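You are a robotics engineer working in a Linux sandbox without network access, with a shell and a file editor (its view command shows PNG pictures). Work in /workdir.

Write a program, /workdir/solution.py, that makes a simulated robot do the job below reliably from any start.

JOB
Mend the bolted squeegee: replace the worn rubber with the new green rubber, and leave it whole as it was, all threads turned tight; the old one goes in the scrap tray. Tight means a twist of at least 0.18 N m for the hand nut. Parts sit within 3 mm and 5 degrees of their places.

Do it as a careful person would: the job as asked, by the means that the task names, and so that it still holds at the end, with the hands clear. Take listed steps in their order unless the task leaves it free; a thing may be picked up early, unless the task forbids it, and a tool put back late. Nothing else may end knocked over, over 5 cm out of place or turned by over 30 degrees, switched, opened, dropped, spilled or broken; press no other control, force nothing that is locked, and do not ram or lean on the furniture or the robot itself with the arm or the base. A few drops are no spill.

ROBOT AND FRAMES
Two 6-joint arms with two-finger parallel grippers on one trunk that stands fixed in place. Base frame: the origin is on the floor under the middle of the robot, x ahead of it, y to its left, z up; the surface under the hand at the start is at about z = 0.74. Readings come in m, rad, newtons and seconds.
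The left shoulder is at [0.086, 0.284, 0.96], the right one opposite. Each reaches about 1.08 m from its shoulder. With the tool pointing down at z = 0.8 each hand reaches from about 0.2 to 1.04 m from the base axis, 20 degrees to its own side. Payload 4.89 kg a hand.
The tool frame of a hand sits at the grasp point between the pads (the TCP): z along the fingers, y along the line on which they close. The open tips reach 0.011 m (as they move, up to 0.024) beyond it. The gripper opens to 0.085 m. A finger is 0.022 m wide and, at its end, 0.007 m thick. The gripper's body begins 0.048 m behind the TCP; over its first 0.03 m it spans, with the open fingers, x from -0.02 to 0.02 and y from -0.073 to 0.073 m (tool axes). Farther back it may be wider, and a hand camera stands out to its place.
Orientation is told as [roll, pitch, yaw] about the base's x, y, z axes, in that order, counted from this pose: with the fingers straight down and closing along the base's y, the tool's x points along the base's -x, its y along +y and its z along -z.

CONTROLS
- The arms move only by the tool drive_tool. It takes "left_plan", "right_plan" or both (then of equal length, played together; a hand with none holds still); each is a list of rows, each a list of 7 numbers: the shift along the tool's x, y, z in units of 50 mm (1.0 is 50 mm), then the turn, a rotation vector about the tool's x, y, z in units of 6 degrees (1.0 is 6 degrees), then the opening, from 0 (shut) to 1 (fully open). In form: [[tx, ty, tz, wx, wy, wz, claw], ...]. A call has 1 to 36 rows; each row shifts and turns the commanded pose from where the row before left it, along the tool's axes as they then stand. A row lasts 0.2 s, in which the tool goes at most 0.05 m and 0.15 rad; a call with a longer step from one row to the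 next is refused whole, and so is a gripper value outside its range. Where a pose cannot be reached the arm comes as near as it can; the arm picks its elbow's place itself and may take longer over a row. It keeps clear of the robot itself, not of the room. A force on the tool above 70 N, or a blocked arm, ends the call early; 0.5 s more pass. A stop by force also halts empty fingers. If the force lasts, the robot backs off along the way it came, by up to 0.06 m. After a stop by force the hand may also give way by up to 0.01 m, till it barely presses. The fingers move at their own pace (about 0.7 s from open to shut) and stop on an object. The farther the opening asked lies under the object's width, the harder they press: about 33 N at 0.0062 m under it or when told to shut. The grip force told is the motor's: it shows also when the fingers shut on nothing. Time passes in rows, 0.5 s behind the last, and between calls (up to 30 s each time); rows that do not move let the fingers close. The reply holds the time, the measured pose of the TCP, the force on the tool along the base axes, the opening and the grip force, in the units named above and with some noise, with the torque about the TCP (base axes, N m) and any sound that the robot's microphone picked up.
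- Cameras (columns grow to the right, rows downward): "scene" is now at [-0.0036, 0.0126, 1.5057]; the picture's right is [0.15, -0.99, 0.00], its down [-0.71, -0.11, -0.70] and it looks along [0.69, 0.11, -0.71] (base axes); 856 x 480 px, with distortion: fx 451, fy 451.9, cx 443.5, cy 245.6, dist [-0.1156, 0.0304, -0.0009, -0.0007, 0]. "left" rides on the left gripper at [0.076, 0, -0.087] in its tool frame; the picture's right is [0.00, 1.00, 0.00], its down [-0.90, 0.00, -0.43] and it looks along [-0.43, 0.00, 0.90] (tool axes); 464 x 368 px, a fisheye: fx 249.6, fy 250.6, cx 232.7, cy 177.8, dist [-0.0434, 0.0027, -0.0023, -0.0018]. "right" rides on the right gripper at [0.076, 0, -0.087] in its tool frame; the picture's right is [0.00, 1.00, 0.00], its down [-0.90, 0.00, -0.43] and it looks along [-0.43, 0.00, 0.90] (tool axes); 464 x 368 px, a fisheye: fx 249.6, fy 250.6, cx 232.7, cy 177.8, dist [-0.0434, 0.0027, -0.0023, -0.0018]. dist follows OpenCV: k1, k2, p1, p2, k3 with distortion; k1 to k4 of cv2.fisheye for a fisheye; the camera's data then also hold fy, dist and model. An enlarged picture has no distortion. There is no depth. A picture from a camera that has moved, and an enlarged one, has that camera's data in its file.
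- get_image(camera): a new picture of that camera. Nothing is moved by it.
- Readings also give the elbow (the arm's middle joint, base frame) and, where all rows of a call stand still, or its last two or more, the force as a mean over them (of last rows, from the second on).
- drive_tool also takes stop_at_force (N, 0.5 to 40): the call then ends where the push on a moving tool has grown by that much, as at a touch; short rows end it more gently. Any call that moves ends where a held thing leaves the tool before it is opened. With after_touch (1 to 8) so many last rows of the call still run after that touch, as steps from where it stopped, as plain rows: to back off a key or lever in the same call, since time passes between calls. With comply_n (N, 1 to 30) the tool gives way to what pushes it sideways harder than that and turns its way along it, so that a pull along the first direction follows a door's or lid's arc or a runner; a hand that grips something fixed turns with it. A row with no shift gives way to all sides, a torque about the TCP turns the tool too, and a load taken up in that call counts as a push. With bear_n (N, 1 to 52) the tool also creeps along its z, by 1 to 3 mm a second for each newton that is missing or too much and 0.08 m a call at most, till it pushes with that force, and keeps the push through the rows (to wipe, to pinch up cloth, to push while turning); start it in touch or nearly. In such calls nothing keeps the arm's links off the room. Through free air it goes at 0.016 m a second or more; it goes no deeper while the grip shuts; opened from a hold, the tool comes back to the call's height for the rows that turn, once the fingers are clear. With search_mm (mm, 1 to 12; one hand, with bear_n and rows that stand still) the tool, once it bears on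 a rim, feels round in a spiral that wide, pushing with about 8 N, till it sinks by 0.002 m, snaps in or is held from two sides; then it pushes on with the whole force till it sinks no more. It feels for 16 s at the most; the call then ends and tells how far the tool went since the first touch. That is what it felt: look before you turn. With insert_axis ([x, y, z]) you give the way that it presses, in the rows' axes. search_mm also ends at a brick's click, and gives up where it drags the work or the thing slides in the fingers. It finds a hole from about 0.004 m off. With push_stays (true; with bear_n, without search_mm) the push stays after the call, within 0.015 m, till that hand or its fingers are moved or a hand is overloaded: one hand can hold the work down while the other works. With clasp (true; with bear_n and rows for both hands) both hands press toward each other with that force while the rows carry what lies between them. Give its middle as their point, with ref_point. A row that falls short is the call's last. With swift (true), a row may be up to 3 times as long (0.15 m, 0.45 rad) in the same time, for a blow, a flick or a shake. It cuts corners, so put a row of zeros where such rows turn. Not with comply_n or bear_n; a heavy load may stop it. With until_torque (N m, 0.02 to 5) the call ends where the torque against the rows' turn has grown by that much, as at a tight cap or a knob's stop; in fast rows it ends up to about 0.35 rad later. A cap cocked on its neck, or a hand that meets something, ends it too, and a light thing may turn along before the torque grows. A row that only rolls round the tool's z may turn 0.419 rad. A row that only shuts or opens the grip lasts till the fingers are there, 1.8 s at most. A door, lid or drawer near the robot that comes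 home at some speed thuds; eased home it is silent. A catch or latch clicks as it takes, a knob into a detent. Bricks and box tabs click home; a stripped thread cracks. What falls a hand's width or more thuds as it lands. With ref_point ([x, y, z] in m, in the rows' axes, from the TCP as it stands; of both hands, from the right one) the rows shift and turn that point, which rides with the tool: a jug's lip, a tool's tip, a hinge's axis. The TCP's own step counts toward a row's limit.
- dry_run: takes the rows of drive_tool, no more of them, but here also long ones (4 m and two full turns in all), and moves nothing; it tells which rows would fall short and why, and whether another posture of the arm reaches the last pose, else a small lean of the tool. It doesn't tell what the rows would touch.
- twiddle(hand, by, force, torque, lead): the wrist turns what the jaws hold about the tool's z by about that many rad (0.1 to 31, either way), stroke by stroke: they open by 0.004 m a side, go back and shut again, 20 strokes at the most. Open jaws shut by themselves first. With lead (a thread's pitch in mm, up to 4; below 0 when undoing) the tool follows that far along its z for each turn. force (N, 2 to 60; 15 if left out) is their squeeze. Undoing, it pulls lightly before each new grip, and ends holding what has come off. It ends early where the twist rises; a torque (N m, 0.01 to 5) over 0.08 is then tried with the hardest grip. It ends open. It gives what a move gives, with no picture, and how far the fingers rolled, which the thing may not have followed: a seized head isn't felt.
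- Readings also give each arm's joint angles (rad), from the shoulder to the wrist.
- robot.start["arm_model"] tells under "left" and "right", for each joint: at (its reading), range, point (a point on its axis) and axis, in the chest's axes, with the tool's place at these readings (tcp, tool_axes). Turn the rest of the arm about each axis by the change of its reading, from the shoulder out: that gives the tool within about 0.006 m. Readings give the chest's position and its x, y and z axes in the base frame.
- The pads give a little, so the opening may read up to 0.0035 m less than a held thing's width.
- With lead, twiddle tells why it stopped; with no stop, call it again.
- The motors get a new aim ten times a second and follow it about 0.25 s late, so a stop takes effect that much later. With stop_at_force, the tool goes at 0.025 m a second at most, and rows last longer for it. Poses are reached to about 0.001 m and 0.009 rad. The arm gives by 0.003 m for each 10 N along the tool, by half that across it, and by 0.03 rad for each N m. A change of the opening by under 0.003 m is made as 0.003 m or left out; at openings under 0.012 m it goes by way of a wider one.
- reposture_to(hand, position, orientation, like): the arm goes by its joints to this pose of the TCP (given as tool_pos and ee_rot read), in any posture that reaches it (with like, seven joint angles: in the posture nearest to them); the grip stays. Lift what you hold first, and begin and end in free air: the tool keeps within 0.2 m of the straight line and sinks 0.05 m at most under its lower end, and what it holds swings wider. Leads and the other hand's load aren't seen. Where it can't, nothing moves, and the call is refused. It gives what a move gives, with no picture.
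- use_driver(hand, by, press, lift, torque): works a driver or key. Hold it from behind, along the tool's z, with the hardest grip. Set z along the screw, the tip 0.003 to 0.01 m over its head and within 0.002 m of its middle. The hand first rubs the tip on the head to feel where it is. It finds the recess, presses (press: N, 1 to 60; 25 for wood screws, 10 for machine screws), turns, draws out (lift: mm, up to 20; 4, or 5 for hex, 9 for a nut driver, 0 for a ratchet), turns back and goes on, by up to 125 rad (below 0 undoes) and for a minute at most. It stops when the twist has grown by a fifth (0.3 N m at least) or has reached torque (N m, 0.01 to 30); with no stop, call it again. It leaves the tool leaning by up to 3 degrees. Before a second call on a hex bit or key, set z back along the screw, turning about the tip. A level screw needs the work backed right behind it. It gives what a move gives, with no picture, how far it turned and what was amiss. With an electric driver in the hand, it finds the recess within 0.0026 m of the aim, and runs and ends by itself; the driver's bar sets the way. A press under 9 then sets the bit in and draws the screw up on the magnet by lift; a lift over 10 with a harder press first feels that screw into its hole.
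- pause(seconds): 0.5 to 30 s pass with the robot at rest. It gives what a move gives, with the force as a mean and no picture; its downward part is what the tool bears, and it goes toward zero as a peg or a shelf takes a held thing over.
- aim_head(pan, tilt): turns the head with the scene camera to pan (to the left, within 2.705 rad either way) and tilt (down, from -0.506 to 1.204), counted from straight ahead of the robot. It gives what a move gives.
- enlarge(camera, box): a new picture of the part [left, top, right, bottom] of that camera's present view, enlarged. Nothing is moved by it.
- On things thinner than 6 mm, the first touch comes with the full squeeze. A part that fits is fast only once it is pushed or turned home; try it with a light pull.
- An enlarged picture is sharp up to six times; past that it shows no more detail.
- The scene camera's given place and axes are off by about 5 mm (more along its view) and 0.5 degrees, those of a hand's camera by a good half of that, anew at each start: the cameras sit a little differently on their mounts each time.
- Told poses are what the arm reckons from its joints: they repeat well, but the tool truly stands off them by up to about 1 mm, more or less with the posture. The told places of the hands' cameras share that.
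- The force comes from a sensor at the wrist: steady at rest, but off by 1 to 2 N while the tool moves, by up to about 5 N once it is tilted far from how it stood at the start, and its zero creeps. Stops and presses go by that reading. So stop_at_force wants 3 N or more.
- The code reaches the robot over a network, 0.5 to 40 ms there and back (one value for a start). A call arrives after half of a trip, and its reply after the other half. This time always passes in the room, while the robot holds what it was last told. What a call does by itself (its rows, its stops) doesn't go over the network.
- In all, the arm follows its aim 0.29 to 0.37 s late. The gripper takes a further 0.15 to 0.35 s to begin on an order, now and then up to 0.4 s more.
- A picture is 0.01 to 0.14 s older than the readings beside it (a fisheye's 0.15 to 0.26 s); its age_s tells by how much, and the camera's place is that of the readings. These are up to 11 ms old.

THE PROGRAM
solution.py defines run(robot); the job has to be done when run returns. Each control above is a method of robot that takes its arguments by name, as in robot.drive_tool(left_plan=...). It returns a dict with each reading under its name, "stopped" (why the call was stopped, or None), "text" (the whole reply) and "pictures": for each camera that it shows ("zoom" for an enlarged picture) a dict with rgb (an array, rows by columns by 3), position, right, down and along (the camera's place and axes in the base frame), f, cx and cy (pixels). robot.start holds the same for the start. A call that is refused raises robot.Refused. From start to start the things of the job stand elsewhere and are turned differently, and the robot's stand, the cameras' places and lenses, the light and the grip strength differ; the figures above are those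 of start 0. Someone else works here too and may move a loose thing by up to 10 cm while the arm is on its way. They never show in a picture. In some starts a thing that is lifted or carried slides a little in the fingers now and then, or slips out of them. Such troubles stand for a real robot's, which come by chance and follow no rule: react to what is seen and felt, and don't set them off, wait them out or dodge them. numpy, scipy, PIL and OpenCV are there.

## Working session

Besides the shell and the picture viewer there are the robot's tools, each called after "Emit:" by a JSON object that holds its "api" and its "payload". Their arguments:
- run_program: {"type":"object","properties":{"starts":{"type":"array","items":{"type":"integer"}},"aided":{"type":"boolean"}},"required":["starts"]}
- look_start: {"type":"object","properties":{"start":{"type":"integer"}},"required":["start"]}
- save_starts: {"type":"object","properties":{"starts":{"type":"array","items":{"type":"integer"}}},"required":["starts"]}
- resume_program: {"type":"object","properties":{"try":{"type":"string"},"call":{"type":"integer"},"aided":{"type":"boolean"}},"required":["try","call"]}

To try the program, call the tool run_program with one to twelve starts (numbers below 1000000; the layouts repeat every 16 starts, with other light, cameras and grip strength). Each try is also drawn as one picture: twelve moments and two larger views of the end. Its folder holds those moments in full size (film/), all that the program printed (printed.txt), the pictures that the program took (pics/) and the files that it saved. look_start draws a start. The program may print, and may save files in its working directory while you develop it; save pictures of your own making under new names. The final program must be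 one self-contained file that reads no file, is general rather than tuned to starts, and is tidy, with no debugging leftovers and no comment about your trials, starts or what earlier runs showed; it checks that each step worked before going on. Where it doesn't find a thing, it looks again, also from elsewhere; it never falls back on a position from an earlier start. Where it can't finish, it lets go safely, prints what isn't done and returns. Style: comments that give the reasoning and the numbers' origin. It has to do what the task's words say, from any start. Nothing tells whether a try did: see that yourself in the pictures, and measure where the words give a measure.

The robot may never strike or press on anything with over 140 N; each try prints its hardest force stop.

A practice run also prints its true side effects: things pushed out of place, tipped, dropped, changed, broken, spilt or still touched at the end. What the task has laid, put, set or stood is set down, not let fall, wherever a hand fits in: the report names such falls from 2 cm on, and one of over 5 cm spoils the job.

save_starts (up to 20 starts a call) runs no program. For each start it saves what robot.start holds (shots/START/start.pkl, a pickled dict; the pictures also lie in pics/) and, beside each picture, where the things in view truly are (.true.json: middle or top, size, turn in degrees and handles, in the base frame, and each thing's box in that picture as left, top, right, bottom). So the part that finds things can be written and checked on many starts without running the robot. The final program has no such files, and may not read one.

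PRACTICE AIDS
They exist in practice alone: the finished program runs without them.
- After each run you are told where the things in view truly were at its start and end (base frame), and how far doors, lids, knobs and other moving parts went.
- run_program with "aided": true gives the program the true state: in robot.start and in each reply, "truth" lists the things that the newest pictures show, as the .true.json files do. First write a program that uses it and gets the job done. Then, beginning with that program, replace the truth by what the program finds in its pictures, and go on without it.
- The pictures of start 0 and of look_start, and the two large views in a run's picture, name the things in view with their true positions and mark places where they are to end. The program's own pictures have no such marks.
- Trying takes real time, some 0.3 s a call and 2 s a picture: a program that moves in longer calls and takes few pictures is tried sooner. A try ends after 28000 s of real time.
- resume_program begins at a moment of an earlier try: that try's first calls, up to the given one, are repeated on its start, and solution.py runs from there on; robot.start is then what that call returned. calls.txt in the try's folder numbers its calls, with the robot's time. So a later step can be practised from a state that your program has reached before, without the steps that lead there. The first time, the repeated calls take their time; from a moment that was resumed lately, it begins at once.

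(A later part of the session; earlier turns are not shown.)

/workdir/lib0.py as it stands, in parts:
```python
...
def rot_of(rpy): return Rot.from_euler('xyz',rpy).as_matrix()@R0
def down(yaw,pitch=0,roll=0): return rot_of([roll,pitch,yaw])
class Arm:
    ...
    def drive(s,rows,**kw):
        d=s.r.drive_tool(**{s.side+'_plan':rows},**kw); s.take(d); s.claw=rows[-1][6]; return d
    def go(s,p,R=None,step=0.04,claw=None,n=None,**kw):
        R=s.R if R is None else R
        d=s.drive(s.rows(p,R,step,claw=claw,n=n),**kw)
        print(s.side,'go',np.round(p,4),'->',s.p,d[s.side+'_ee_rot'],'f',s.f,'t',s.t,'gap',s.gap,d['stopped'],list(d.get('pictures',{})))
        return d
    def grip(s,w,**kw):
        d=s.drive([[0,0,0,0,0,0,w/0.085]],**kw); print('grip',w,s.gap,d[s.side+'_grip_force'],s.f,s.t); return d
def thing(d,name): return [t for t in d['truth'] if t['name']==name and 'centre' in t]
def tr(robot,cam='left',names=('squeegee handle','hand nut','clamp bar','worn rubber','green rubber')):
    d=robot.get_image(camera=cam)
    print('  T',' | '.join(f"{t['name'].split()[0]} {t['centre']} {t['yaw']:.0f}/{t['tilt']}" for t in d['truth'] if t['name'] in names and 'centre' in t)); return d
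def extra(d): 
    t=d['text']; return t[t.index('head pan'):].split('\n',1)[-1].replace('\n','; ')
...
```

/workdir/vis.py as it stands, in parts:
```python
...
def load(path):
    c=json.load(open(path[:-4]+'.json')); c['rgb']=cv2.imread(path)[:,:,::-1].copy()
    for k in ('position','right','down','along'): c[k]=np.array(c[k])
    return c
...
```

```bash
cd /workdir; head -8 runs/004_start0/printed.txt
```

```text
left go [0.657 0.063 0.85 ] -> [0.657  0.0628 0.8496] [0.002, -0.002, -0.785] f [-0.1  0.2 -0.1] t [-0.02  0.    0.01] gap 0.0368 None []
left go [0.657 0.063 0.792] -> [0.6572 0.0634 0.7922] [0.002, 0.0, -0.785] f [-0.1  0.2  0. ] t [-0.01 -0.02  0.  ] gap 0.0368 None []
grip 0 0.0264 32.9 [ 0.5 -0.6 -0.2] [-0.17  0.08  0.08]
  T squeegee [0.73, 0.096, 0.758] -135/0 | hand [0.763, 0.17, 0.773] -135/0 | hand [0.71, 0.116, 0.773] -135/0 | hand [0.657, 0.063, 0.773] -135/0
roll -0.04 [0.6571 0.0632 0.7922] [0.0, -0.002, -0.749] f [-0.1 -0.5  0.4] t [-0.19  0.14 -0.09] gap 0.0264 None
roll -0.04 [0.657  0.0631 0.7922] [0.0, -0.002, -0.707] f [0.5 0.1 0. ] t [-0.18  0.16 -0.09] gap 0.0264 None
roll -0.04 [0.6569 0.063  0.7921] [-0.002, -0.002, -0.667] f [-1.   0.1  0.8] t [-0.26  0.16 -0.05] gap 0.0264 None
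roll -0.04 [0.6569 0.063  0.7921] [-0.002, -0.002, -0.627] f [0.8 0.7 0.3] t [-0.13  0.04 -0.06] gap 0.0264 None
```

```bash
cd /workdir; python3 -c "
from lib0 import *
np.set_printoptions(precision=4,suppress=True,linewidth=200)
for i in range(16):
    d=pickle.load(open(f'shots/{i}/start.pkl','rb'))
    o=[]
    for s in ('left','right'):
        c=d['pictures'][s]; R=rot_of(d[s+'_ee_rot']); p=np.array(d[s+'_tool_pos'])
        o+=[R.T@(c['position']-p),R.T@c['along'],c['f'],c['cx'],c['cy']]
    c=d['pictures']['scene']
    print(i,*o,c['f'],c['position'],d['pictures']['left']['rgb'].shape,d['pictures']['left']['model'])
"
cat > body.py <<'EOF'
import time
def campose(robot,side='left'):
    c=robot.get_image(camera=side)['pictures'][side]; return c['position'],np.array([c['right'],c['down'],c['along']]).T
def run(robot):
    np.set_printoptions(precision=4,suppress=True,linewidth=200)
    L=Arm(robot,'left')
    for P in ([0.71,0.116,0.85],[0.88,0.06,0.85]):
        L.go(P,down(0.8)); t=time.time()
        p0,R0_=campose(robot); print('pic',time.time()-t); q0=L.p.copy(); Rt=L.R.copy()
        tot=np.zeros(6)
        for st in [[0]*6]*2+[[.2,0,0,0,0,0]]*5+[[-.2,0,0,0,0,0]]*4+[[0,.2,0,0,0,0]]*4+[[0,-.2,0,0,0,0]]*3+[[0,0,0,0,0,2]]*4+[[0,0,0,0,0,-2]]*4+[[0,0,-5,0,0,0],[0,0,5,0,0,0],[0,0,5,0,0,0],[0,0,5,0,0,0]]:
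            st=np.array(st,float); tot+=st; t=time.time()
            L.drive([[*(st[:3]/50),*(st[3:]/1000/math.radians(6)),1]]); t1=time.time()
            p,R=campose(robot)
            print(tot,'->',(Rt.T@(L.p-q0)*1000).round(1),(Rt.T@Rot.from_matrix(R@R0_.T).as_rotvec()*1000).round(1),round(t1-t,2),round(time.time()-t1,2))
EOF
cat lib0.py body.py > solution.py
```

```text
0 [ 0.0763 -0.0007 -0.0867] [-0.431   0.0022  0.9023] 249.6 232.7 177.8 [ 0.0758  0.0003 -0.0868] [-0.4302  0.001   0.9027] 249.6 232.7 177.8 451.0 [-0.0036  0.0126  1.5057] (368, 464, 3) fisheye
1 [ 0.076   0.0002 -0.087 ] [-0.4305 -0.001   0.9027] 249.6 232.7 177.8 [ 0.0764  0.0004 -0.0862] [-0.4307 -0.0004  0.9024] 249.6 232.7 177.8 427.7 [0.0006 0.0135 1.5138] (368, 464, 3) fisheye
2 [ 0.0765  0.0007 -0.0871] [-0.43    0.0002  0.9029] 249.6 232.7 177.8 [ 0.0773 -0.0002 -0.0862] [-0.4293  0.0013  0.9031] 249.6 232.7 177.8 401.6 [-0.0084 -0.0262  1.5034] (368, 464, 3) fisheye
3 [ 0.0768  0.0007 -0.0869] [-0.4302 -0.0008  0.9027] 249.6 232.7 177.8 [ 0.0767 -0.0007 -0.0866] [-0.4298  0.0003  0.9029] 249.6 232.7 177.8 339.5 [0.0017 0.0083 1.5146] (368, 464, 3) fisheye
4 [ 0.0765  0.0002 -0.0869] [-0.4306 -0.0007  0.9025] 249.6 232.7 177.8 [ 0.077  -0.0002 -0.0865] [-0.4303 -0.0022  0.9027] 249.6 232.7 177.8 387.8 [-0.0031  0.0127  1.5066] (368, 464, 3) fisheye
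5 [ 0.0765 -0.0003 -0.087 ] [-0.4298 -0.0023  0.9029] 249.6 232.7 177.8 [ 0.0753  0.0001 -0.0867] [-0.4289 -0.0019  0.9035] 249.6 232.7 177.8 349.7 [-0.0028  0.0035  1.5055] (368, 464, 3) fisheye
6 [ 0.0759 -0.0004 -0.0868] [-0.4303  0.      0.9027] 249.6 232.7 177.8 [ 0.0756  0.0006 -0.0866] [-0.4311  0.0006  0.9024] 249.6 232.7 177.8 370.4 [-0.0033  0.0158  1.5071] (368, 464, 3) fisheye
7 [ 0.0764  0.0004 -0.087 ] [-0.4303  0.0021  0.9027] 249.6 232.7 177.8 [ 0.0773  0.0003 -0.0865] [-0.4301  0.0026  0.9028] 249.6 232.7 177.8 418.6 [ 0.0012 -0.0236  1.5203] (368, 464, 3) fisheye
8 [ 0.0765  0.0006 -0.0868] [-0.4327 -0.0004  0.9015] 249.6 232.7 177.8 [ 0.0767 -0.0004 -0.0865] [-0.433   0.      0.9014] 249.6 232.7 177.8 385.4 [0.0013 0.0006 1.5131] (368, 464, 3) fisheye
9 [ 0.0759 -0.0004 -0.0868] [-0.4305  0.0006  0.9027] 249.6 232.7 177.8 [ 0.0759  0.001  -0.0865] [-0.4309  0.002   0.9024] 249.6 232.7 177.8 411.1 [-0.0014  0.0081  1.5086] (368, 464, 3) fisheye
10 [ 0.0768 -0.0004 -0.0869] [-0.4291 -0.0005  0.9033] 249.6 232.7 177.8 [ 0.0757 -0.0004 -0.0866] [-0.4302 -0.0017  0.9027] 249.6 232.7 177.8 349.8 [-0.001   0.0056  1.509 ] (368, 464, 3) fisheye
11 [ 0.0759 -0.0002 -0.0864] [-0.4296  0.001   0.9031] 249.6 232.7 177.8 [ 0.0756  0.0002 -0.087 ] [-0.4297  0.0016  0.903 ] 249.6 232.7 177.8 409.5 [-0.0009 -0.0016  1.5089] (368, 464, 3) fisheye
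12 [ 0.0767 -0.0004 -0.0867] [-0.4314 -0.001   0.9022] 249.6 232.7 177.8 [ 0.0758 -0.0005 -0.0864] [-0.4312  0.0006  0.9023] 249.6 232.7 177.8 449.7 [-0.0002 -0.0044  1.5103] (368, 464, 3) fisheye
13 [ 0.0766  0.0008 -0.0867] [-0.4308  0.0003  0.9025] 249.6 232.7 177.8 [ 0.077  -0.0001 -0.0864] [-0.4307  0.0013  0.9025] 249.6 232.7 177.8 389.1 [0.0007 0.0288 1.5228] (368, 464, 3) fisheye
14 [ 0.0771  0.     -0.0861] [-0.4305  0.0002  0.9026] 249.6 232.7 177.8 [ 0.0764  0.0006 -0.0866] [-0.4299  0.0003  0.9029] 249.6 232.7 177.8 426.5 [-0.0009  0.0113  1.5101] (368, 464, 3) fisheye
15 [ 0.0764 -0.0003 -0.0869] [-0.4311 -0.0006  0.9024] 249.6 232.7 177.8 [ 0.0757 -0.0002 -0.0865] [-0.4319  0.0003  0.9019] 249.6 232.7 177.8 332.0 [-0.0006  0.0041  1.5095] (368, 464, 3) fisheye
```

Emit:
{"api": "run_program", "payload": {"starts": [0]}}

```text
start 0: the program ran to its end; ended at 59 s after 124 calls; force stops 0; side effects: none; picture: runs/005_start0/film.png
truly, at the start (base frame, m): squeegee handle middle [0.73, 0.096, 0.758], turned -135.0 degrees; green rubber middle [0.863, 0.429, 0.765], turned -108.0 degrees; clamp bar middle [0.71, 0.116, 0.76], turned -135.0 degrees; hand nut middle [0.762, 0.169, 0.773], turned -135.0 degrees; hand nut middle [0.71, 0.116, 0.773], turned -135.0 degrees; hand nut middle [0.657, 0.063, 0.773], turned -135.0 degrees; worn rubber middle [0.702, 0.124, 0.751], turned -135.0 degrees; scrap tray top [0.841, -0.184, 0.744], turned -84.0 degrees; scrap tray middle [0.841, -0.184, 0.755], turned -84.0 degrees; folded teal t-shirt middle [0.655, -0.579, 0.792], turned -90.0 degrees; folded teal t-shirt middle [0.662, -0.573, 0.771], turned -89.0 degrees; folded teal t-shirt middle [0.654, -0.581, 0.75], turned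 -91.0 degrees; spares board middle [0.863, 0.429, 0.75], turned -108.0 degrees
truly, at the end (base frame, m): squeegee handle middle [0.73, 0.096, 0.758], turned -135.0 degrees; green rubber middle [0.863, 0.429, 0.765], turned -108.0 degrees; clamp bar middle [0.71, 0.116, 0.76], turned -135.0 degrees; hand nut middle [0.762, 0.169, 0.773], turned -135.0 degrees; hand nut middle [0.71, 0.116, 0.773], turned -135.0 degrees; hand nut middle [0.657, 0.063, 0.773], turned -135.0 degrees; worn rubber middle [0.702, 0.124, 0.751], turned -135.0 degrees; scrap tray top [0.841, -0.184, 0.744], turned -84.0 degrees; squeegee leaflet middle [1.084, 0.142, 0.873], turned -92.0 degrees; scrap tray middle [0.841, -0.184, 0.755], turned -84.0 degrees; folded teal t-shirt middle [0.655, -0.579, 0.792], turned -90.0 degrees; folded teal t-shirt middle [0.662, -0.573, 0.771], turned -89.0 degrees; folded teal t-shirt middle [0.654, -0.581, 0.75], turned -91.0 degrees; spares board middle [0.863, 0.429, 0.75], turned -108.0 degrees
.7 0.5 0.7] 0.48 0.42
[0.2 0.2 5.  0.  0.  0. ] -> [ 0.2 -0.1  4.8] [ 1.3 -0.3  0.6] 0.49 0.44
[ 0.2  0.2 10.   0.   0.   0. ] -> [ 0.2  0.2 10.2] [0.6 0.5 0.6] 0.51 0.41
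left go [0.88 0.06 0.85] -> [0.88   0.06   0.8492] [0.005, 0.005, 0.805] f [ 0.3 -0.6 -0.4] t [ 0.07  0.03 -0.01] gap 0.0851 None []
pic 0.45821642875671387
[0. 0. 0. 0. 0. 0.] -> [ 0.1  0.4 -1.1] [ 2.2 -1.3  0.3] 0.49 0.56
[0. 0. 0. 0. 0. 0.] -> [ 0.1  0.4 -1.1] [ 2.2 -1.3  0.3] 0.5 0.41
[0.2 0.  0.  0.  0.  0. ] -> [ 0.1  0.4 -1.1] [ 2.2 -1.3  0.3] 0.48 0.42
[0.4 0.  0.  0.  0.  0. ] -> [ 0.1  0.4 -1.1] [ 2.2 -1.3  0.3] 0.47 0.44
[0.6 0.  0.  0.  0.  0. ] -> [ 0.1  0.4 -1.1] [ 2.2 -1.3  0.3] 0.49 0.41
[0.8 0.  0.  0.  0.  0. ] -> [ 0.1  0.4 -1.1] [ 2.2 -1.3  0.2] 0.5 0.39
[1. 0. 0. 0. 0. 0.] -> [ 0.1  0.4 -1.1] [ 2.2 -1.3  0.2] 0.47 0.56
[0.8 0.  0.  0.  0.  0. ] -> [ 0.1  0.4 -1.1] [ 2.2 -1.3  0.2] 0.45 0.39
[0.6 0.  0.  0.  0.  0. ] -> [ 0.1  0.4 -1.1] [ 2.2 -1.3  0.3] 0.48 0.4
[0.4 0.  0.  0.  0.  0. ] -> [ 0.1  0.4 -1.1] [ 2.2 -1.3  0.3] 0.47 0.39
[0.2 0.  0.  0.  0.  0. ] -> [ 0.1  0.4 -1.1] [ 2.2 -1.3  0.3] 0.45 0.42
[0.2 0.2 0.  0.  0.  0. ] -> [ 0.1  0.4 -1.1] [ 2.2 -1.3  0.2] 0.46 0.4
[0.2 0.4 0.  0.  0.  0. ] -> [ 0.1  0.4 -1.1] [ 2.2 -1.3  0.2] 0.45 0.58
[0.2 0.6 0.  0.  0.  0. ] -> [ 0.1  0.4 -1.1] [ 2.2 -1.3  0.2] 0.44 0.41
[0.2 0.8 0.  0.  0.  0. ] -> [ 0.1  0.4 -1.1] [ 2.2 -1.3  0.2] 0.48 0.39
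[0.2 0.6 0.  0.  0.  0. ] -> [ 0.1  0.4 -1.1] [ 2.2 -1.3  0.2] 0.46 0.41
[0.2 0.4 0.  0.  0.  0. ] -> [ 0.1  0.4 -1.1] [ 2.2 -1.3  0.3] 0.48 0.4
[0.2 0.2 0.  0.  0.  0. ] -> [ 0.1  0.4 -1.1] [ 2.2 -1.3  0.3] 0.62 0.44
[0.2 0.2 0.  0.  0.  2. ] -> [ 0.1  0.4 -1.1] [ 2.2 -1.3  0.3] 0.64 0.58
[0.2 0.2 0.  0.  0.  4. ] -> [ 0.1  0.4 -1.1] [ 2.2 -1.3  0.3] 0.55 0.42
[0.2 0.2 0.  0.  0.  6. ] -> [ 0.1  0.4 -1.1] [ 2.4 -1.4  9. ] 0.51 0.4
[0.2 0.2 0.  0.  0.  8. ] -> [ 0.1  0.4 -1.1] [ 2.4 -1.4  8.9] 0.52 0.45
[0.2 0.2 0.  0.  0.  6. ] -> [ 0.1  0.4 -1.1] [ 2.4 -1.4  8.9] 0.48 0.41
[0.2 0.2 0.  0.  0.  4. ] -> [ 0.1  0.4 -1.1] [ 2.4 -1.4  8.9] 0.49 0.4
[0.2 0.2 0.  0.  0.  2. ] -> [ 0.1  0.4 -1.1] [ 2.4 -1.4  8.9] 0.48 0.56
[0.2 0.2 0.  0.  0.  0. ] -> [ 0.1  0.4 -1.1] [ 2.3 -1.2  0.1] 0.47 0.44
[ 0.2  0.2 -5.   0.   0.   0. ] -> [ 0.1  0.2 -6.2] [ 2.4 -1.5  0.3] 0.5 0.39
[0.2 0.2 0.  0.  0.  0. ] -> [ 0.1  0.4 -1.2] [ 2.4 -1.3  0. ] 0.49 0.43
[0.2 0.2 5.  0.  0.  0. ] -> [-0.   0.3  4.2] [ 2.3 -1.1  0.3] 0.48 0.41
[ 0.2  0.2 10.   0.   0.   0. ] -> [0.1 0.2 9.4] [ 2.4 -1.1  0. ] 0.49 0.4
```

```bash
cd /workdir; head -34 runs/005_start0/printed.txt | tr -s ' '
```

```text
left go [0.71 0.116 0.85 ] -> [0.7101 0.1164 0.8496] [-0.002, -0.005, 0.798] f [-0.2 0.2 -0.2] t [-0.03 -0.02 0.01] gap 0.0851 None []
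pic 0.4824206829071045
[0. 0. 0. 0. 0. 0.] -> [-0.1 0.1 -0.2] [1.1 0.2 0.6] 0.45 0.36
[0. 0. 0. 0. 0. 0.] -> [-0.1 0.1 -0.2] [1. 0.1 0.6] 0.46 0.37
[0.2 0. 0. 0. 0. 0. ] -> [-0.1 0.1 -0.2] [1.1 0.1 0.6] 0.53 0.58
[0.4 0. 0. 0. 0. 0. ] -> [-0.1 0.1 -0.2] [1. 0.1 0.6] 0.51 0.38
[0.6 0. 0. 0. 0. 0. ] -> [-0.1 0.1 -0.2] [1.1 0.1 0.6] 0.46 0.37
[0.8 0. 0. 0. 0. 0. ] -> [ 1.5 -0.1 -0.1] [1. 0.3 0.7] 0.47 0.36
[1. 0. 0. 0. 0. 0.] -> [ 1.4 0. -0.1] [1. 0.4 0.6] 0.53 0.38
[0.8 0. 0. 0. 0. 0. ] -> [ 1.4 0. -0.1] [1. 0.4 0.6] 0.49 0.37
[0.6 0. 0. 0. 0. 0. ] -> [ 1.4 0. -0.1] [0.9 0.4 0.6] 0.48 0.54
[0.4 0. 0. 0. 0. 0. ] -> [ 0.1 0.1 -0.2] [1.1 0.6 0.8] 0.47 0.37
[0.2 0. 0. 0. 0. 0. ] -> [ 0.3 0.1 -0.3] [1.2 0.4 0.9] 0.48 0.44
[0.2 0.2 0. 0. 0. 0. ] -> [ 0.3 0.1 -0.3] [1.1 0.4 0.9] 0.48 0.38
[0.2 0.4 0. 0. 0. 0. ] -> [ 0.3 0.1 -0.3] [1.1 0.4 0.9] 0.45 0.38
[0.2 0.6 0. 0. 0. 0. ] -> [ 0.3 0.1 -0.3] [1.2 0.4 0.9] 0.45 0.38
[0.2 0.8 0. 0. 0. 0. ] -> [ 0.3 0.1 -0.3] [1.2 0.4 0.9] 0.48 0.53
[0.2 0.6 0. 0. 0. 0. ] -> [ 0.3 0.1 -0.3] [1.1 0.4 0.9] 0.44 0.37
[0.2 0.4 0. 0. 0. 0. ] -> [ 0.3 0.1 -0.3] [1.2 0.4 0.9] 0.5 0.35
[0.2 0.2 0. 0. 0. 0. ] -> [ 0.3 0.1 -0.3] [1.1 0.4 0.9] 0.44 0.36
[0.2 0.2 0. 0. 0. 2. ] -> [ 0.3 0.1 -0.3] [1.2 0.4 0.9] 0.46 0.37
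[0.2 0.2 0. 0. 0. 4. ] -> [ 0.3 0.1 -0.3] [1.2 0.4 0.9] 0.47 0.41
[0.2 0.2 0. 0. 0. 6. ] -> [ 0.3 0.1 -0.3] [1.2 0.4 0.9] 0.47 0.64
[0.2 0.2 0. 0. 0. 8. ] -> [ 0.3 0.1 -0.3] [1.2 0.4 0.9] 0.5 0.39
[0.2 0.2 0. 0. 0. 6. ] -> [ 0.3 0.1 -0.3] [1.1 0.4 0.9] 0.45 0.4
[0.2 0.2 0. 0. 0. 4. ] -> [ 0.3 0.1 -0.3] [1.1 0.4 0.9] 0.44 0.45
[0.2 0.2 0. 0. 0. 2. ] -> [ 0.3 0.1 -0.3] [1.2 0.4 0.9] 0.46 0.4
[0.2 0.2 0. 0. 0. 0. ] -> [ 0.3 0.1 -0.3] [1.1 0.4 0.9] 0.45 0.43
[ 0.2 0.2 -5. 0. 0. 0. ] -> [ 0.2 0.1 -5.4] [1.2 0. 0.8] 0.46 0.58
[0.2 0.2 0. 0. 0. 0. ] -> [ 0.2 0.2 -0.4] [0.7 0.5 0.7] 0.48 0.42
[0.2 0.2 5. 0. 0. 0. ] -> [ 0.2 -0.1 4.8] [ 1.3 -0.3 0.6] 0.49 0.44
[ 0.2 0.2 10. 0. 0. 0. ] -> [ 0.2 0.2 10.2] [0.6 0.5 0.6] 0.51 0.41
left go [0.88 0.06 0.85] -> [0.88 0.06 0.8492] [0.005, 0.005, 0.805] f [ 0.3 -0.6 -0.4] t [ 0.07 0.03 -0.01] gap 0.0851 None []
pic 0.45821642875671387
```

```bash
cd /workdir; python3 -c "
import cv2,numpy as np
ims=[cv2.imread(f'shots/{i}/pics/000_left.png') for i in range(16)]
ims=[cv2.resize(i,None,fx=0.8,fy=0.8,interpolation=cv2.INTER_AREA) for i in ims]
cv2.imwrite('tmp/a.png',np.vstack([np.hstack(ims[k:k+4]) for k in range(0,16,4)]))
"; python3 -c "
from vis import *
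import pickle
from lib0 import *
np.set_printoptions(precision=4,suppress=True,linewidth=200)
import glob
for f in sorted(glob.glob('runs/002_start0/pics/*left.json')):
    c=json.load(open(f)); print(f[-13:],c['position'],c['along'])
"
```

```text
000_left.json [0.5129, 0.3831, 1.1124] [0.431, 0.0004, -0.9023]
005_left.json [0.7363, 0.1193, 0.9979] [0.9105, 0.0058, -0.4135]
010_left.json [0.6566, 0.1703, 0.9673] [0.3014, -0.3007, -0.9048]
013_left.json [0.6567, 0.1693, 0.8971] [0.3003, -0.2999, -0.9054]
016_left.json [0.6566, 0.0619, 0.9671] [0.3009, 0.3062, -0.9032]
020_left.json [0.6564, 0.0621, 0.8965] [0.3083, 0.3045, -0.9012]
026_left.json [0.7908, 0.452, 0.9722] [0.4093, -0.1301, -0.9031]
029_left.json [0.7906, 0.4522, 0.902] [0.4077, -0.1305, -0.9037]
032_left.json [0.8395, 0.3557, 0.972] [0.1302, 0.4077, -0.9038]
036_left.json [0.8397, 0.3566, 0.9015] [0.1369, 0.4083, -0.9025]
```

View /workdir/tmp/a.png

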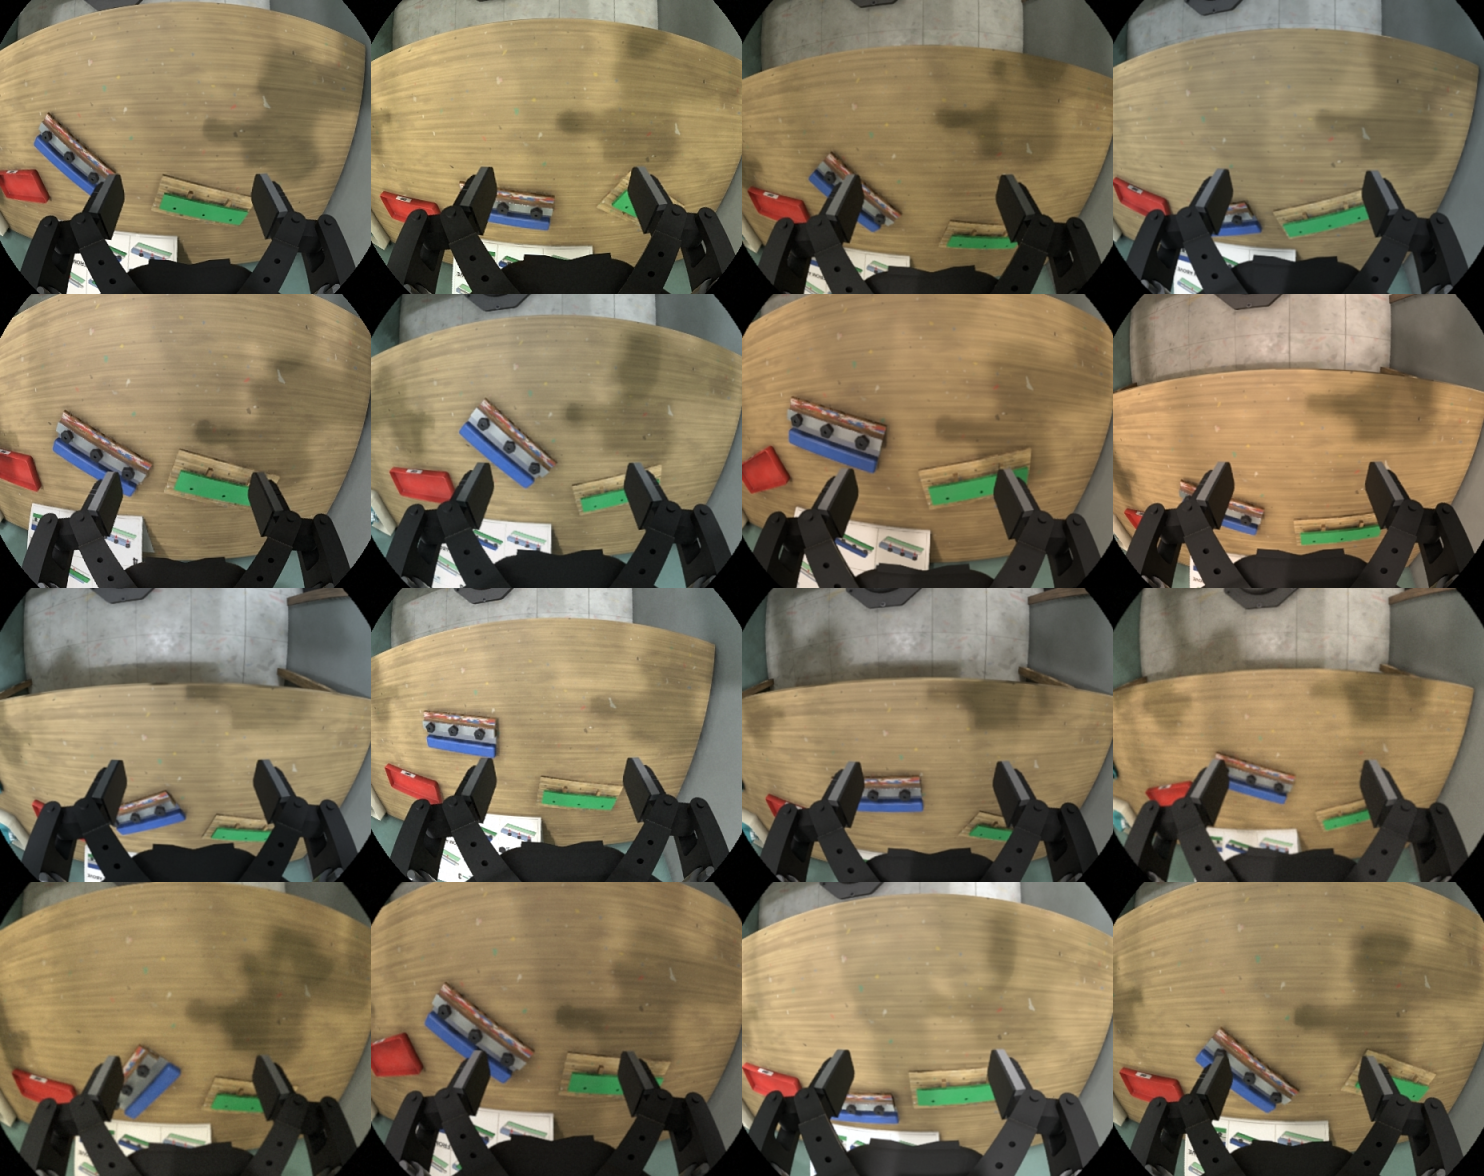

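```bash
cd /workdir; cat >> lib0.py <<'EOF'
np.set_printoptions(precision=4,suppress=True,linewidth=200)
def rollrows(ang,claw,dz=0.0,rate=0.415):
    n=max(1,int(math.ceil(abs(ang)/rate)))
    return [[0,0,dz/n/0.05,0,0,ang/n/math.radians(6),claw]]*n
def still(claw,n=1): return [[0,0,0,0,0,0,claw]]*n
def zrow(dz,claw): return [[0,0,dz/0.05,0,0,0,claw]]
def q7(A): return A.d[A.side+'_joint angles'][6]
def show(A,tag=''):
    d=A.d; print(tag,A.p,d[A.side+'_ee_rot'],'f',d.get(A.side+'_mean force',A.f),'t',A.t,'gap',A.gap,'q7',q7(A),d['clock'],d['stopped'] or '',extra(d))
EOF
cat > body.py <<'EOF'
def run(robot):
    L=Arm(robot,'left')
    bar=thing(robot.start,'clamp bar')[0]
    c=np.array(thing(robot.start,'hand nut')[1]['centre']); yaw=math.radians(bar['yaw']+90)
    OP=0.036/0.085
    L.go([c[0],c[1],0.85],down(yaw),claw=OP)
    L.go([c[0],c[1],0.792])
    N=('squeegee handle','hand nut')
    tot=0
    for i in range(14):
        back=q7(L)+2.9
        L.drive(still(OP)+rollrows(back,OP)+still(0)+rollrows(-5.8,0))
        tot+=5.8/6.283
        L.drive(zrow(-0.003,0)+still(0,4)); show(L,f'{tot:.1f}')
        f=L.d['left_mean force'][2]
        d=robot.get_image(camera='left'); print([t['centre'] for t in d['truth'] if t['name']=='hand nut' and abs(t['centre'][0]-c[0])<0.02], thing(d,'squeegee handle')[0]['centre'],thing(d,'squeegee handle')[0]['yaw'])
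        if f>-0.8 and i>3: break
        L.drive(zrow(0.003-0.00092,0))
    L.go(L.p+[0,0,0.03]); tr(robot,names=N)
    robot.enlarge(camera='left',box=[132,130,332,330])
EOF
cat lib0.py body.py > solution.py
```

```text
(no output)
```

Emit:
{"api": "run_program", "payload": {"starts": [0], "aided": true}}

```text
start 0: the program ran to its end; ended at 75 s after 32 calls; force stops 0; side effects: sq nut is still touched; picture: runs/006_start0/film.png
truly, at the start (base frame, m): squeegee handle middle [0.73, 0.096, 0.758], turned -135.0 degrees; green rubber middle [0.863, 0.429, 0.765], turned -108.0 degrees; clamp bar middle [0.71, 0.116, 0.76], turned -135.0 degrees; hand nut middle [0.762, 0.169, 0.773], turned -135.0 degrees; hand nut middle [0.71, 0.116, 0.773], turned -135.0 degrees; hand nut middle [0.657, 0.063, 0.773], turned -135.0 degrees; worn rubber middle [0.702, 0.124, 0.751], turned -135.0 degrees; scrap tray top [0.841, -0.184, 0.744], turned -84.0 degrees; scrap tray middle [0.841, -0.184, 0.755], turned -84.0 degrees; folded teal t-shirt middle [0.655, -0.579, 0.792], turned -90.0 degrees; folded teal t-shirt middle [0.662, -0.573, 0.771], turned -89.0 degrees; folded teal t-shirt middle [0.654, -0.581, 0.75], turned -91.0 degrees; spares board middle [0.863, 0.429, 0.75], turned -108.0 degrees
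truly, at the end (base frame, m): squeegee handle middle [0.731, 0.096, 0.758], turned -133.0 degrees; green rubber middle [0.863, 0.429, 0.765], turned -108.0 degrees; clamp bar middle [0.71, 0.116, 0.76], turned -133.0 degrees; hand nut middle [0.761, 0.171, 0.773], turned -133.0 degrees; hand nut middle [0.709, 0.117, 0.811], turned 29.0 degrees; hand nut middle [0.659, 0.061, 0.773], turned -133.0 degrees; worn rubber middle [0.702, 0.123, 0.751], turned -133.0 degrees; scrap tray top [0.841, -0.184, 0.744], turned -84.0 degrees; scrap tray middle [0.841, -0.184, 0.755], turned -84.0 degrees; folded teal t-shirt middle [0.655, -0.579, 0.792], turned -90.0 degrees; folded teal t-shirt middle [0.662, -0.573, 0.771], turned -89.0 degrees; spares board middle [0.863, 0.429, 0.75], turned -108.0 degrees; folded teal t-shirt middle [0.654, -0.581, 0.75], turned -91.0 degrees; squeegee leaflet middle [1.084, 0.142, 0.873], turned -92.0 degrees
left go [0.71  0.116 0.85 ] -> [0.7103 0.1164 0.8497] [0.003, 0.0, -0.78] f [-0.1  0.2  0.1] t [-0.03  0.    0.01] gap 0.0368 None []
left go [0.71  0.116 0.792] -> [0.7096 0.1161 0.7923] [0.004, 0.0, -0.789] f [ 0.2 -0.2  0.1] t [0.02 0.04 0.  ] gap 0.0368 None []
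0.9 [0.7103 0.1159 0.7933] [0.003, -0.003, 2.653] f [0.2, -0.26, -5.0] t [-0.14  0.05  0.03] gap 0.0256 q7 2.901 11.3  head pan, tilt: [0.152, 0.796]
[[0.71, 0.116, 0.774]] [0.73, 0.096, 0.758] -134.0
1.8 [0.7105 0.1162 0.7948] [0.0, -0.005, 2.653] f [0.06, 0.36, -4.49] t [-0.12  0.1   0.02] gap 0.0259 q7 2.902 21.7  head pan, tilt: [0.152, 0.796]
[[0.71, 0.117, 0.775]] [0.73, 0.097, 0.758] -134.0
2.8 [0.71   0.116  0.7953] [0.0, -0.002, 2.654] f [-0.2, -0.12, -5.39] t [0.03 0.03 0.01] gap 0.0259 q7 2.904 32.4  head pan, tilt: [0.152, 0.796]
[[0.709, 0.116, 0.776]] [0.73, 0.097, 0.758] -134.0
3.7 [0.7095 0.1162 0.7966] [0.003, -0.001, 2.651] f [0.39, -0.32, -5.01] t [-0.09  0.19  0.02] gap 0.0259 q7 2.901 43.1  head pan, tilt: [0.152, 0.796]
[[0.709, 0.116, 0.777]] [0.729, 0.097, 0.758] -133.0
4.6 [0.71   0.1162 0.7973] [-0.003, 0.0, 2.656] f [0.42, -0.06, -5.59] t [ 0.06 -0.02  0.01] gap 0.0259 q7 2.908 53.6  head pan, tilt: [0.152, 0.796]
[[0.709, 0.116, 0.778]] [0.73, 0.097, 0.758] -133.0
5.5 [0.7102 0.1159 0.7983] [-0.007, 0.004, 2.644] f [-0.61, 0.2, -5.13] t [ 0.13 -0.09  0.03] gap 0.0264 q7 2.896 64.0  head pan, tilt: [0.152, 0.796]
[[0.709, 0.116, 0.779]] [0.73, 0.097, 0.758] -133.0
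6.5 [0.7103 0.1157 0.8004] [-0.005, 0.0, 2.653] f [0.13, -0.57, -0.58] t [ 0.04 -0.07  0.  ] gap 0.0264 q7 2.906 74.3  head pan, tilt: [0.152, 0.796]
[[0.71, 0.116, 0.781]] [0.731, 0.096, 0.758] -133.0
left go [0.7103 0.1157 0.8304] -> [0.7096 0.1162 0.8311] [-0.005, 0.0, 2.653] f [ 0.1 -0.2 -0.7] t [0.03 0.02 0.  ] gap 0.0264 None []
  T squeegee [0.731, 0.096, 0.758] -133/0 | hand [0.761, 0.171, 0.773] -133/0 | hand [0.709, 0.117, 0.812] 29/0 | hand [0.659, 0.061, 0.773] -133/0
```

```bash
cd /workdir; cat >> lib0.py <<'EOF'
def reach(g): return -0.0328+math.sqrt(0.057**2-(g/2-0.006)**2)
def frame(t):
    y=math.radians(t['yaw']); return np.array(t['centre']),np.array([math.cos(y),math.sin(y),0]),np.array([-math.sin(y),math.cos(y),0]),y
Z=np.array([0,0,1.])
def at(p,z): return np.array([p[0],p[1],z])
def look(robot,cam='left'): return robot.get_image(camera=cam)
def yaw_to(A,yaw,claw=None):
    cur=A.d[A.side+'_ee_rot'][2]; dy=(yaw-cur+math.pi)%(2*math.pi)-math.pi
    if q7(A)+dy>2.95: dy-=2*math.pi
    if q7(A)+dy<-2.95: dy+=2*math.pi
    A.drive(rollrows(-dy,A.claw if claw is None else claw))
EOF
cat > body.py <<'EOF'
def run(robot):
    L=Arm(robot,'left')
    o,eu,ev,y=frame(thing(robot.start,'clamp bar')[0]); yaw=y+math.pi/2
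    OP=0.036/0.085
    o0=o.copy(); eu0=eu; ev0=ev
    for k in (-1,0,1):
        L.go(at(o+k*0.075*eu,0.85),down(yaw),claw=OP)
        o,eu,ev,y=frame(thing(look(robot),'clamp bar')[0])
        L.go(at(o+k*0.075*eu,0.791),down(yaw))
        for i in range(10):
            back=q7(L)+2.9
            L.drive(still(OP)+rollrows(back,OP)+still(0)+rollrows(-5.8,0,-0.00092))
            if i<5: continue
            L.drive(zrow(-0.003,0)+still(0,4)); show(L,f'{i}')
            f=L.d['left_mean force'][2]
            if f>-2: break
            L.drive(zrow(0.003,0))
        L.go(at(L.p,0.83)); yaw_to(L,yaw)
        P=np.array([0.52,0.1+0.07*k,0])
        L.go(at(P,0.83),down(yaw)); L.go(at(P,0.775)); L.go(at(P,0.76),stop_at_force=3); L.grip(0.04); L.go(at(P,0.85))
    L.go(at(o,0.85),down(yaw+math.pi/2),claw=OP)
    d=tr(robot); o,eu,ev,y=frame(thing(d,'clamp bar')[0])
    robot.enlarge(camera='left',box=[132,20,332,330])
    L.go(at(o,0.78),down(y+math.pi)); L.grip(0); tr(robot)
    L.go(at(o,0.795),step=0.003); tr(robot)
    L.go(at(o,0.85)); tr(robot)
    robot.enlarge(camera='left',box=[132,20,332,330])
    P=np.array([0.6,0.3,0])
    L.go(at(P,0.85),down(math.pi/2));  L.go(at(P,0.775)); L.go(at(P,0.76),stop_at_force=3); L.grip(0.04); L.go(at(P,0.85))
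    L.go(at(o,0.85),down(y+math.pi),claw=0.06/0.085)
    d=tr(robot); o,eu,ev,y=frame(thing(d,'worn rubber')[0])
    robot.enlarge(camera='left',box=[132,20,332,330])
    L.go(at(o,0.79),down(y+math.pi)); L.go(at(o,0.7695),stop_at_force=4); L.grip(0); tr(robot)
    L.go(at(o,0.797),step=0.003); tr(robot)
    L.go(at(o,0.85)); tr(robot)
    P=np.array([0.62,-0.12,0])
    L.go(at(P,0.85),down(math.pi/2));  L.go(at(P,0.775)); L.go(at(P,0.755),stop_at_force=3); L.grip(0.065); L.go(at(P,0.85))
    L.go(at(o,0.85),down(y+math.pi),claw=1); tr(robot)
    robot.enlarge(camera='left',box=[132,20,332,330])
    L.go(at(o,0.82),down(y+math.pi/2),claw=1); tr(robot)
    robot.enlarge(camera='left',box=[132,130,332,330])
EOF
cat lib0.py body.py > solution.py
```

```text
(no output)
```

Emit:
{"api": "run_program", "payload": {"starts": [0], "aided": true}}

```text
start 0: the program ran to its end; ended at 260 s after 98 calls; force stops 0; side effects: none; picture: runs/007_start0/film.png
truly, at the start (base frame, m): squeegee handle middle [0.73, 0.096, 0.758], turned -135.0 degrees; green rubber middle [0.863, 0.429, 0.765], turned -108.0 degrees; clamp bar middle [0.71, 0.116, 0.76], turned -135.0 degrees; hand nut middle [0.762, 0.169, 0.773], turned -135.0 degrees; hand nut middle [0.71, 0.116, 0.773], turned -135.0 degrees; hand nut middle [0.657, 0.063, 0.773], turned -135.0 degrees; worn rubber middle [0.702, 0.124, 0.751], turned -135.0 degrees; scrap tray top [0.841, -0.184, 0.744], turned -84.0 degrees; scrap tray middle [0.841, -0.184, 0.755], turned -84.0 degrees; folded teal t-shirt middle [0.655, -0.579, 0.792], turned -90.0 degrees; folded teal t-shirt middle [0.662, -0.573, 0.771], turned -89.0 degrees; folded teal t-shirt middle [0.654, -0.581, 0.75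], turned -91.0 degrees; spares board middle [0.863, 0.429, 0.75], turned -108.0 degrees
truly, at the end (base frame, m): squeegee handle middle [0.73, 0.095, 0.758], turned -134.0 degrees; green rubber middle [0.863, 0.429, 0.765], turned -108.0 degrees; clamp bar middle [0.601, 0.301, 0.745], turned -90.0 degrees; hand nut middle [0.52, 0.03, 0.748], turned 178.0 degrees; hand nut middle [0.521, 0.099, 0.748], turned -167.0 degrees; hand nut middle [0.521, 0.169, 0.748], turned -165.0 degrees; worn rubber middle [0.62, -0.12, 0.744], turned -90.0 degrees; scrap tray top [0.841, -0.184, 0.744], turned -84.0 degrees; scrap tray middle [0.841, -0.184, 0.755], turned -84.0 degrees; folded teal t-shirt middle [0.655, -0.579, 0.792], turned -90.0 degrees; folded teal t-shirt middle [0.662, -0.573, 0.771], turned -89.0 degrees; spares board middle [0.863, 0.429, 0.75], turned -108.0 degrees; folded teal t-shirt middle [0.654, -0.581, 0.75], turned -91.0 degrees; squeegee leaflet middle [1.084, 0.142, 0.873], turned -92.0 degrees
] -108/0 | clamp [0.601, 0.301, 0.745] -90/0 | hand [0.52, 0.03, 0.748] 178/0 | hand [0.521, 0.099, 0.748] -167/0 | hand [0.521, 0.169, 0.748] -165/0 | worn [0.702, 0.122, 0.751] -134/0
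left go [0.702 0.122 0.797] -> [0.7024 0.1213 0.7962] [-0.003, -0.002, 0.805] f [-0.5  0.  -1.5] t [-0.01 -0.07  0.01] gap 0.048 None []
  T squeegee [0.73, 0.095, 0.758] -134/0 | green [0.863, 0.429, 0.765] -108/0 | clamp [0.601, 0.301, 0.745] -90/0 | hand [0.52, 0.03, 0.748] 178/0 | hand [0.521, 0.099, 0.748] -167/0 | hand [0.521, 0.169, 0.748] -165/0 | worn [0.702, 0.121, 0.777] -134/0
left go [0.702 0.122 0.85 ] -> [0.7013 0.1221 0.85  ] [-0.003, -0.002, 0.805] f [ 0.1 -0.5 -1.7] t [0.08 0.   0.02] gap 0.048 None []
  T squeegee [0.73, 0.095, 0.758] -134/0 | green [0.863, 0.429, 0.765] -108/0 | clamp [0.601, 0.301, 0.745] -90/0 | hand [0.52, 0.03, 0.748] 178/0 | hand [0.521, 0.099, 0.748] -167/0 | hand [0.521, 0.169, 0.748] -165/0 | worn [0.701, 0.122, 0.831] -134/0
left go [ 0.62 -0.12  0.85] -> [ 0.6193 -0.1197  0.8494] [-0.002, 0.002, 1.569] f [ 0.4 -0.2 -1.2] t [0.02 0.06 0.02] gap 0.048 None []
left go [ 0.62  -0.12   0.775] -> [ 0.6198 -0.1201  0.7759] [0.002, 0.0, 1.567] f [ 0.2  0.1 -0.7] t [0.   0.04 0.02] gap 0.048 None []
left go [ 0.62  -0.12   0.755] -> [ 0.6197 -0.1201  0.7628] [0.002, -0.002, 1.567] f [-0.1 -0.7 -0.4] t [-0.02 -0.01  0.01] gap 0.048 stopped in row 1 (left hand): the force on the tool changed by as much as was asked; the commanded pose now lies on the row's line, as far along as the tool got []
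grip 0.065 0.0656 0.1 [ 0.1 -0.3  0.4] [0.04 0.02 0.03]
left go [ 0.62 -0.12  0.85] -> [ 0.6202 -0.1201  0.8502] [0.0, -0.002, 1.567] f [-0.4 -0.2 -0.1] t [ 0.04 -0.07  0.01] gap 0.0656 None []
left go [0.702 0.122 0.85 ] -> [0.702  0.1233 0.849 ] [0.0, 0.002, 0.803] f [ 0.3 -0.8 -0.2] t [0.13 0.04 0.02] gap 0.0851 None []
  T squeegee [0.73, 0.095, 0.758] -134/0 | green [0.863, 0.429, 0.765] -108/0 | clamp [0.601, 0.301, 0.745] -90/0 | hand [0.52, 0.03, 0.748] 178/0 | hand [0.521, 0.099, 0.748] -167/0 | hand [0.521, 0.169, 0.748] -165/0 | worn [0.62, -0.12, 0.744] -90/0
left go [0.702 0.122 0.82 ] -> [0.7022 0.1214 0.8205] [0.0, 0.002, -0.768] f [ 0.5 -0.4  0. ] t [0.06 0.06 0.02] gap 0.0851 None []
  T squeegee [0.73, 0.095, 0.758] -134/0 | green [0.863, 0.429, 0.765] -108/0 | clamp [0.601, 0.301, 0.745] -90/0 | hand [0.52, 0.03, 0.748] 178/0 | hand [0.521, 0.099, 0.748] -167/0 | hand [0.521, 0.169, 0.748] -165/0 | worn [0.62, -0.12, 0.744] -90/0
```

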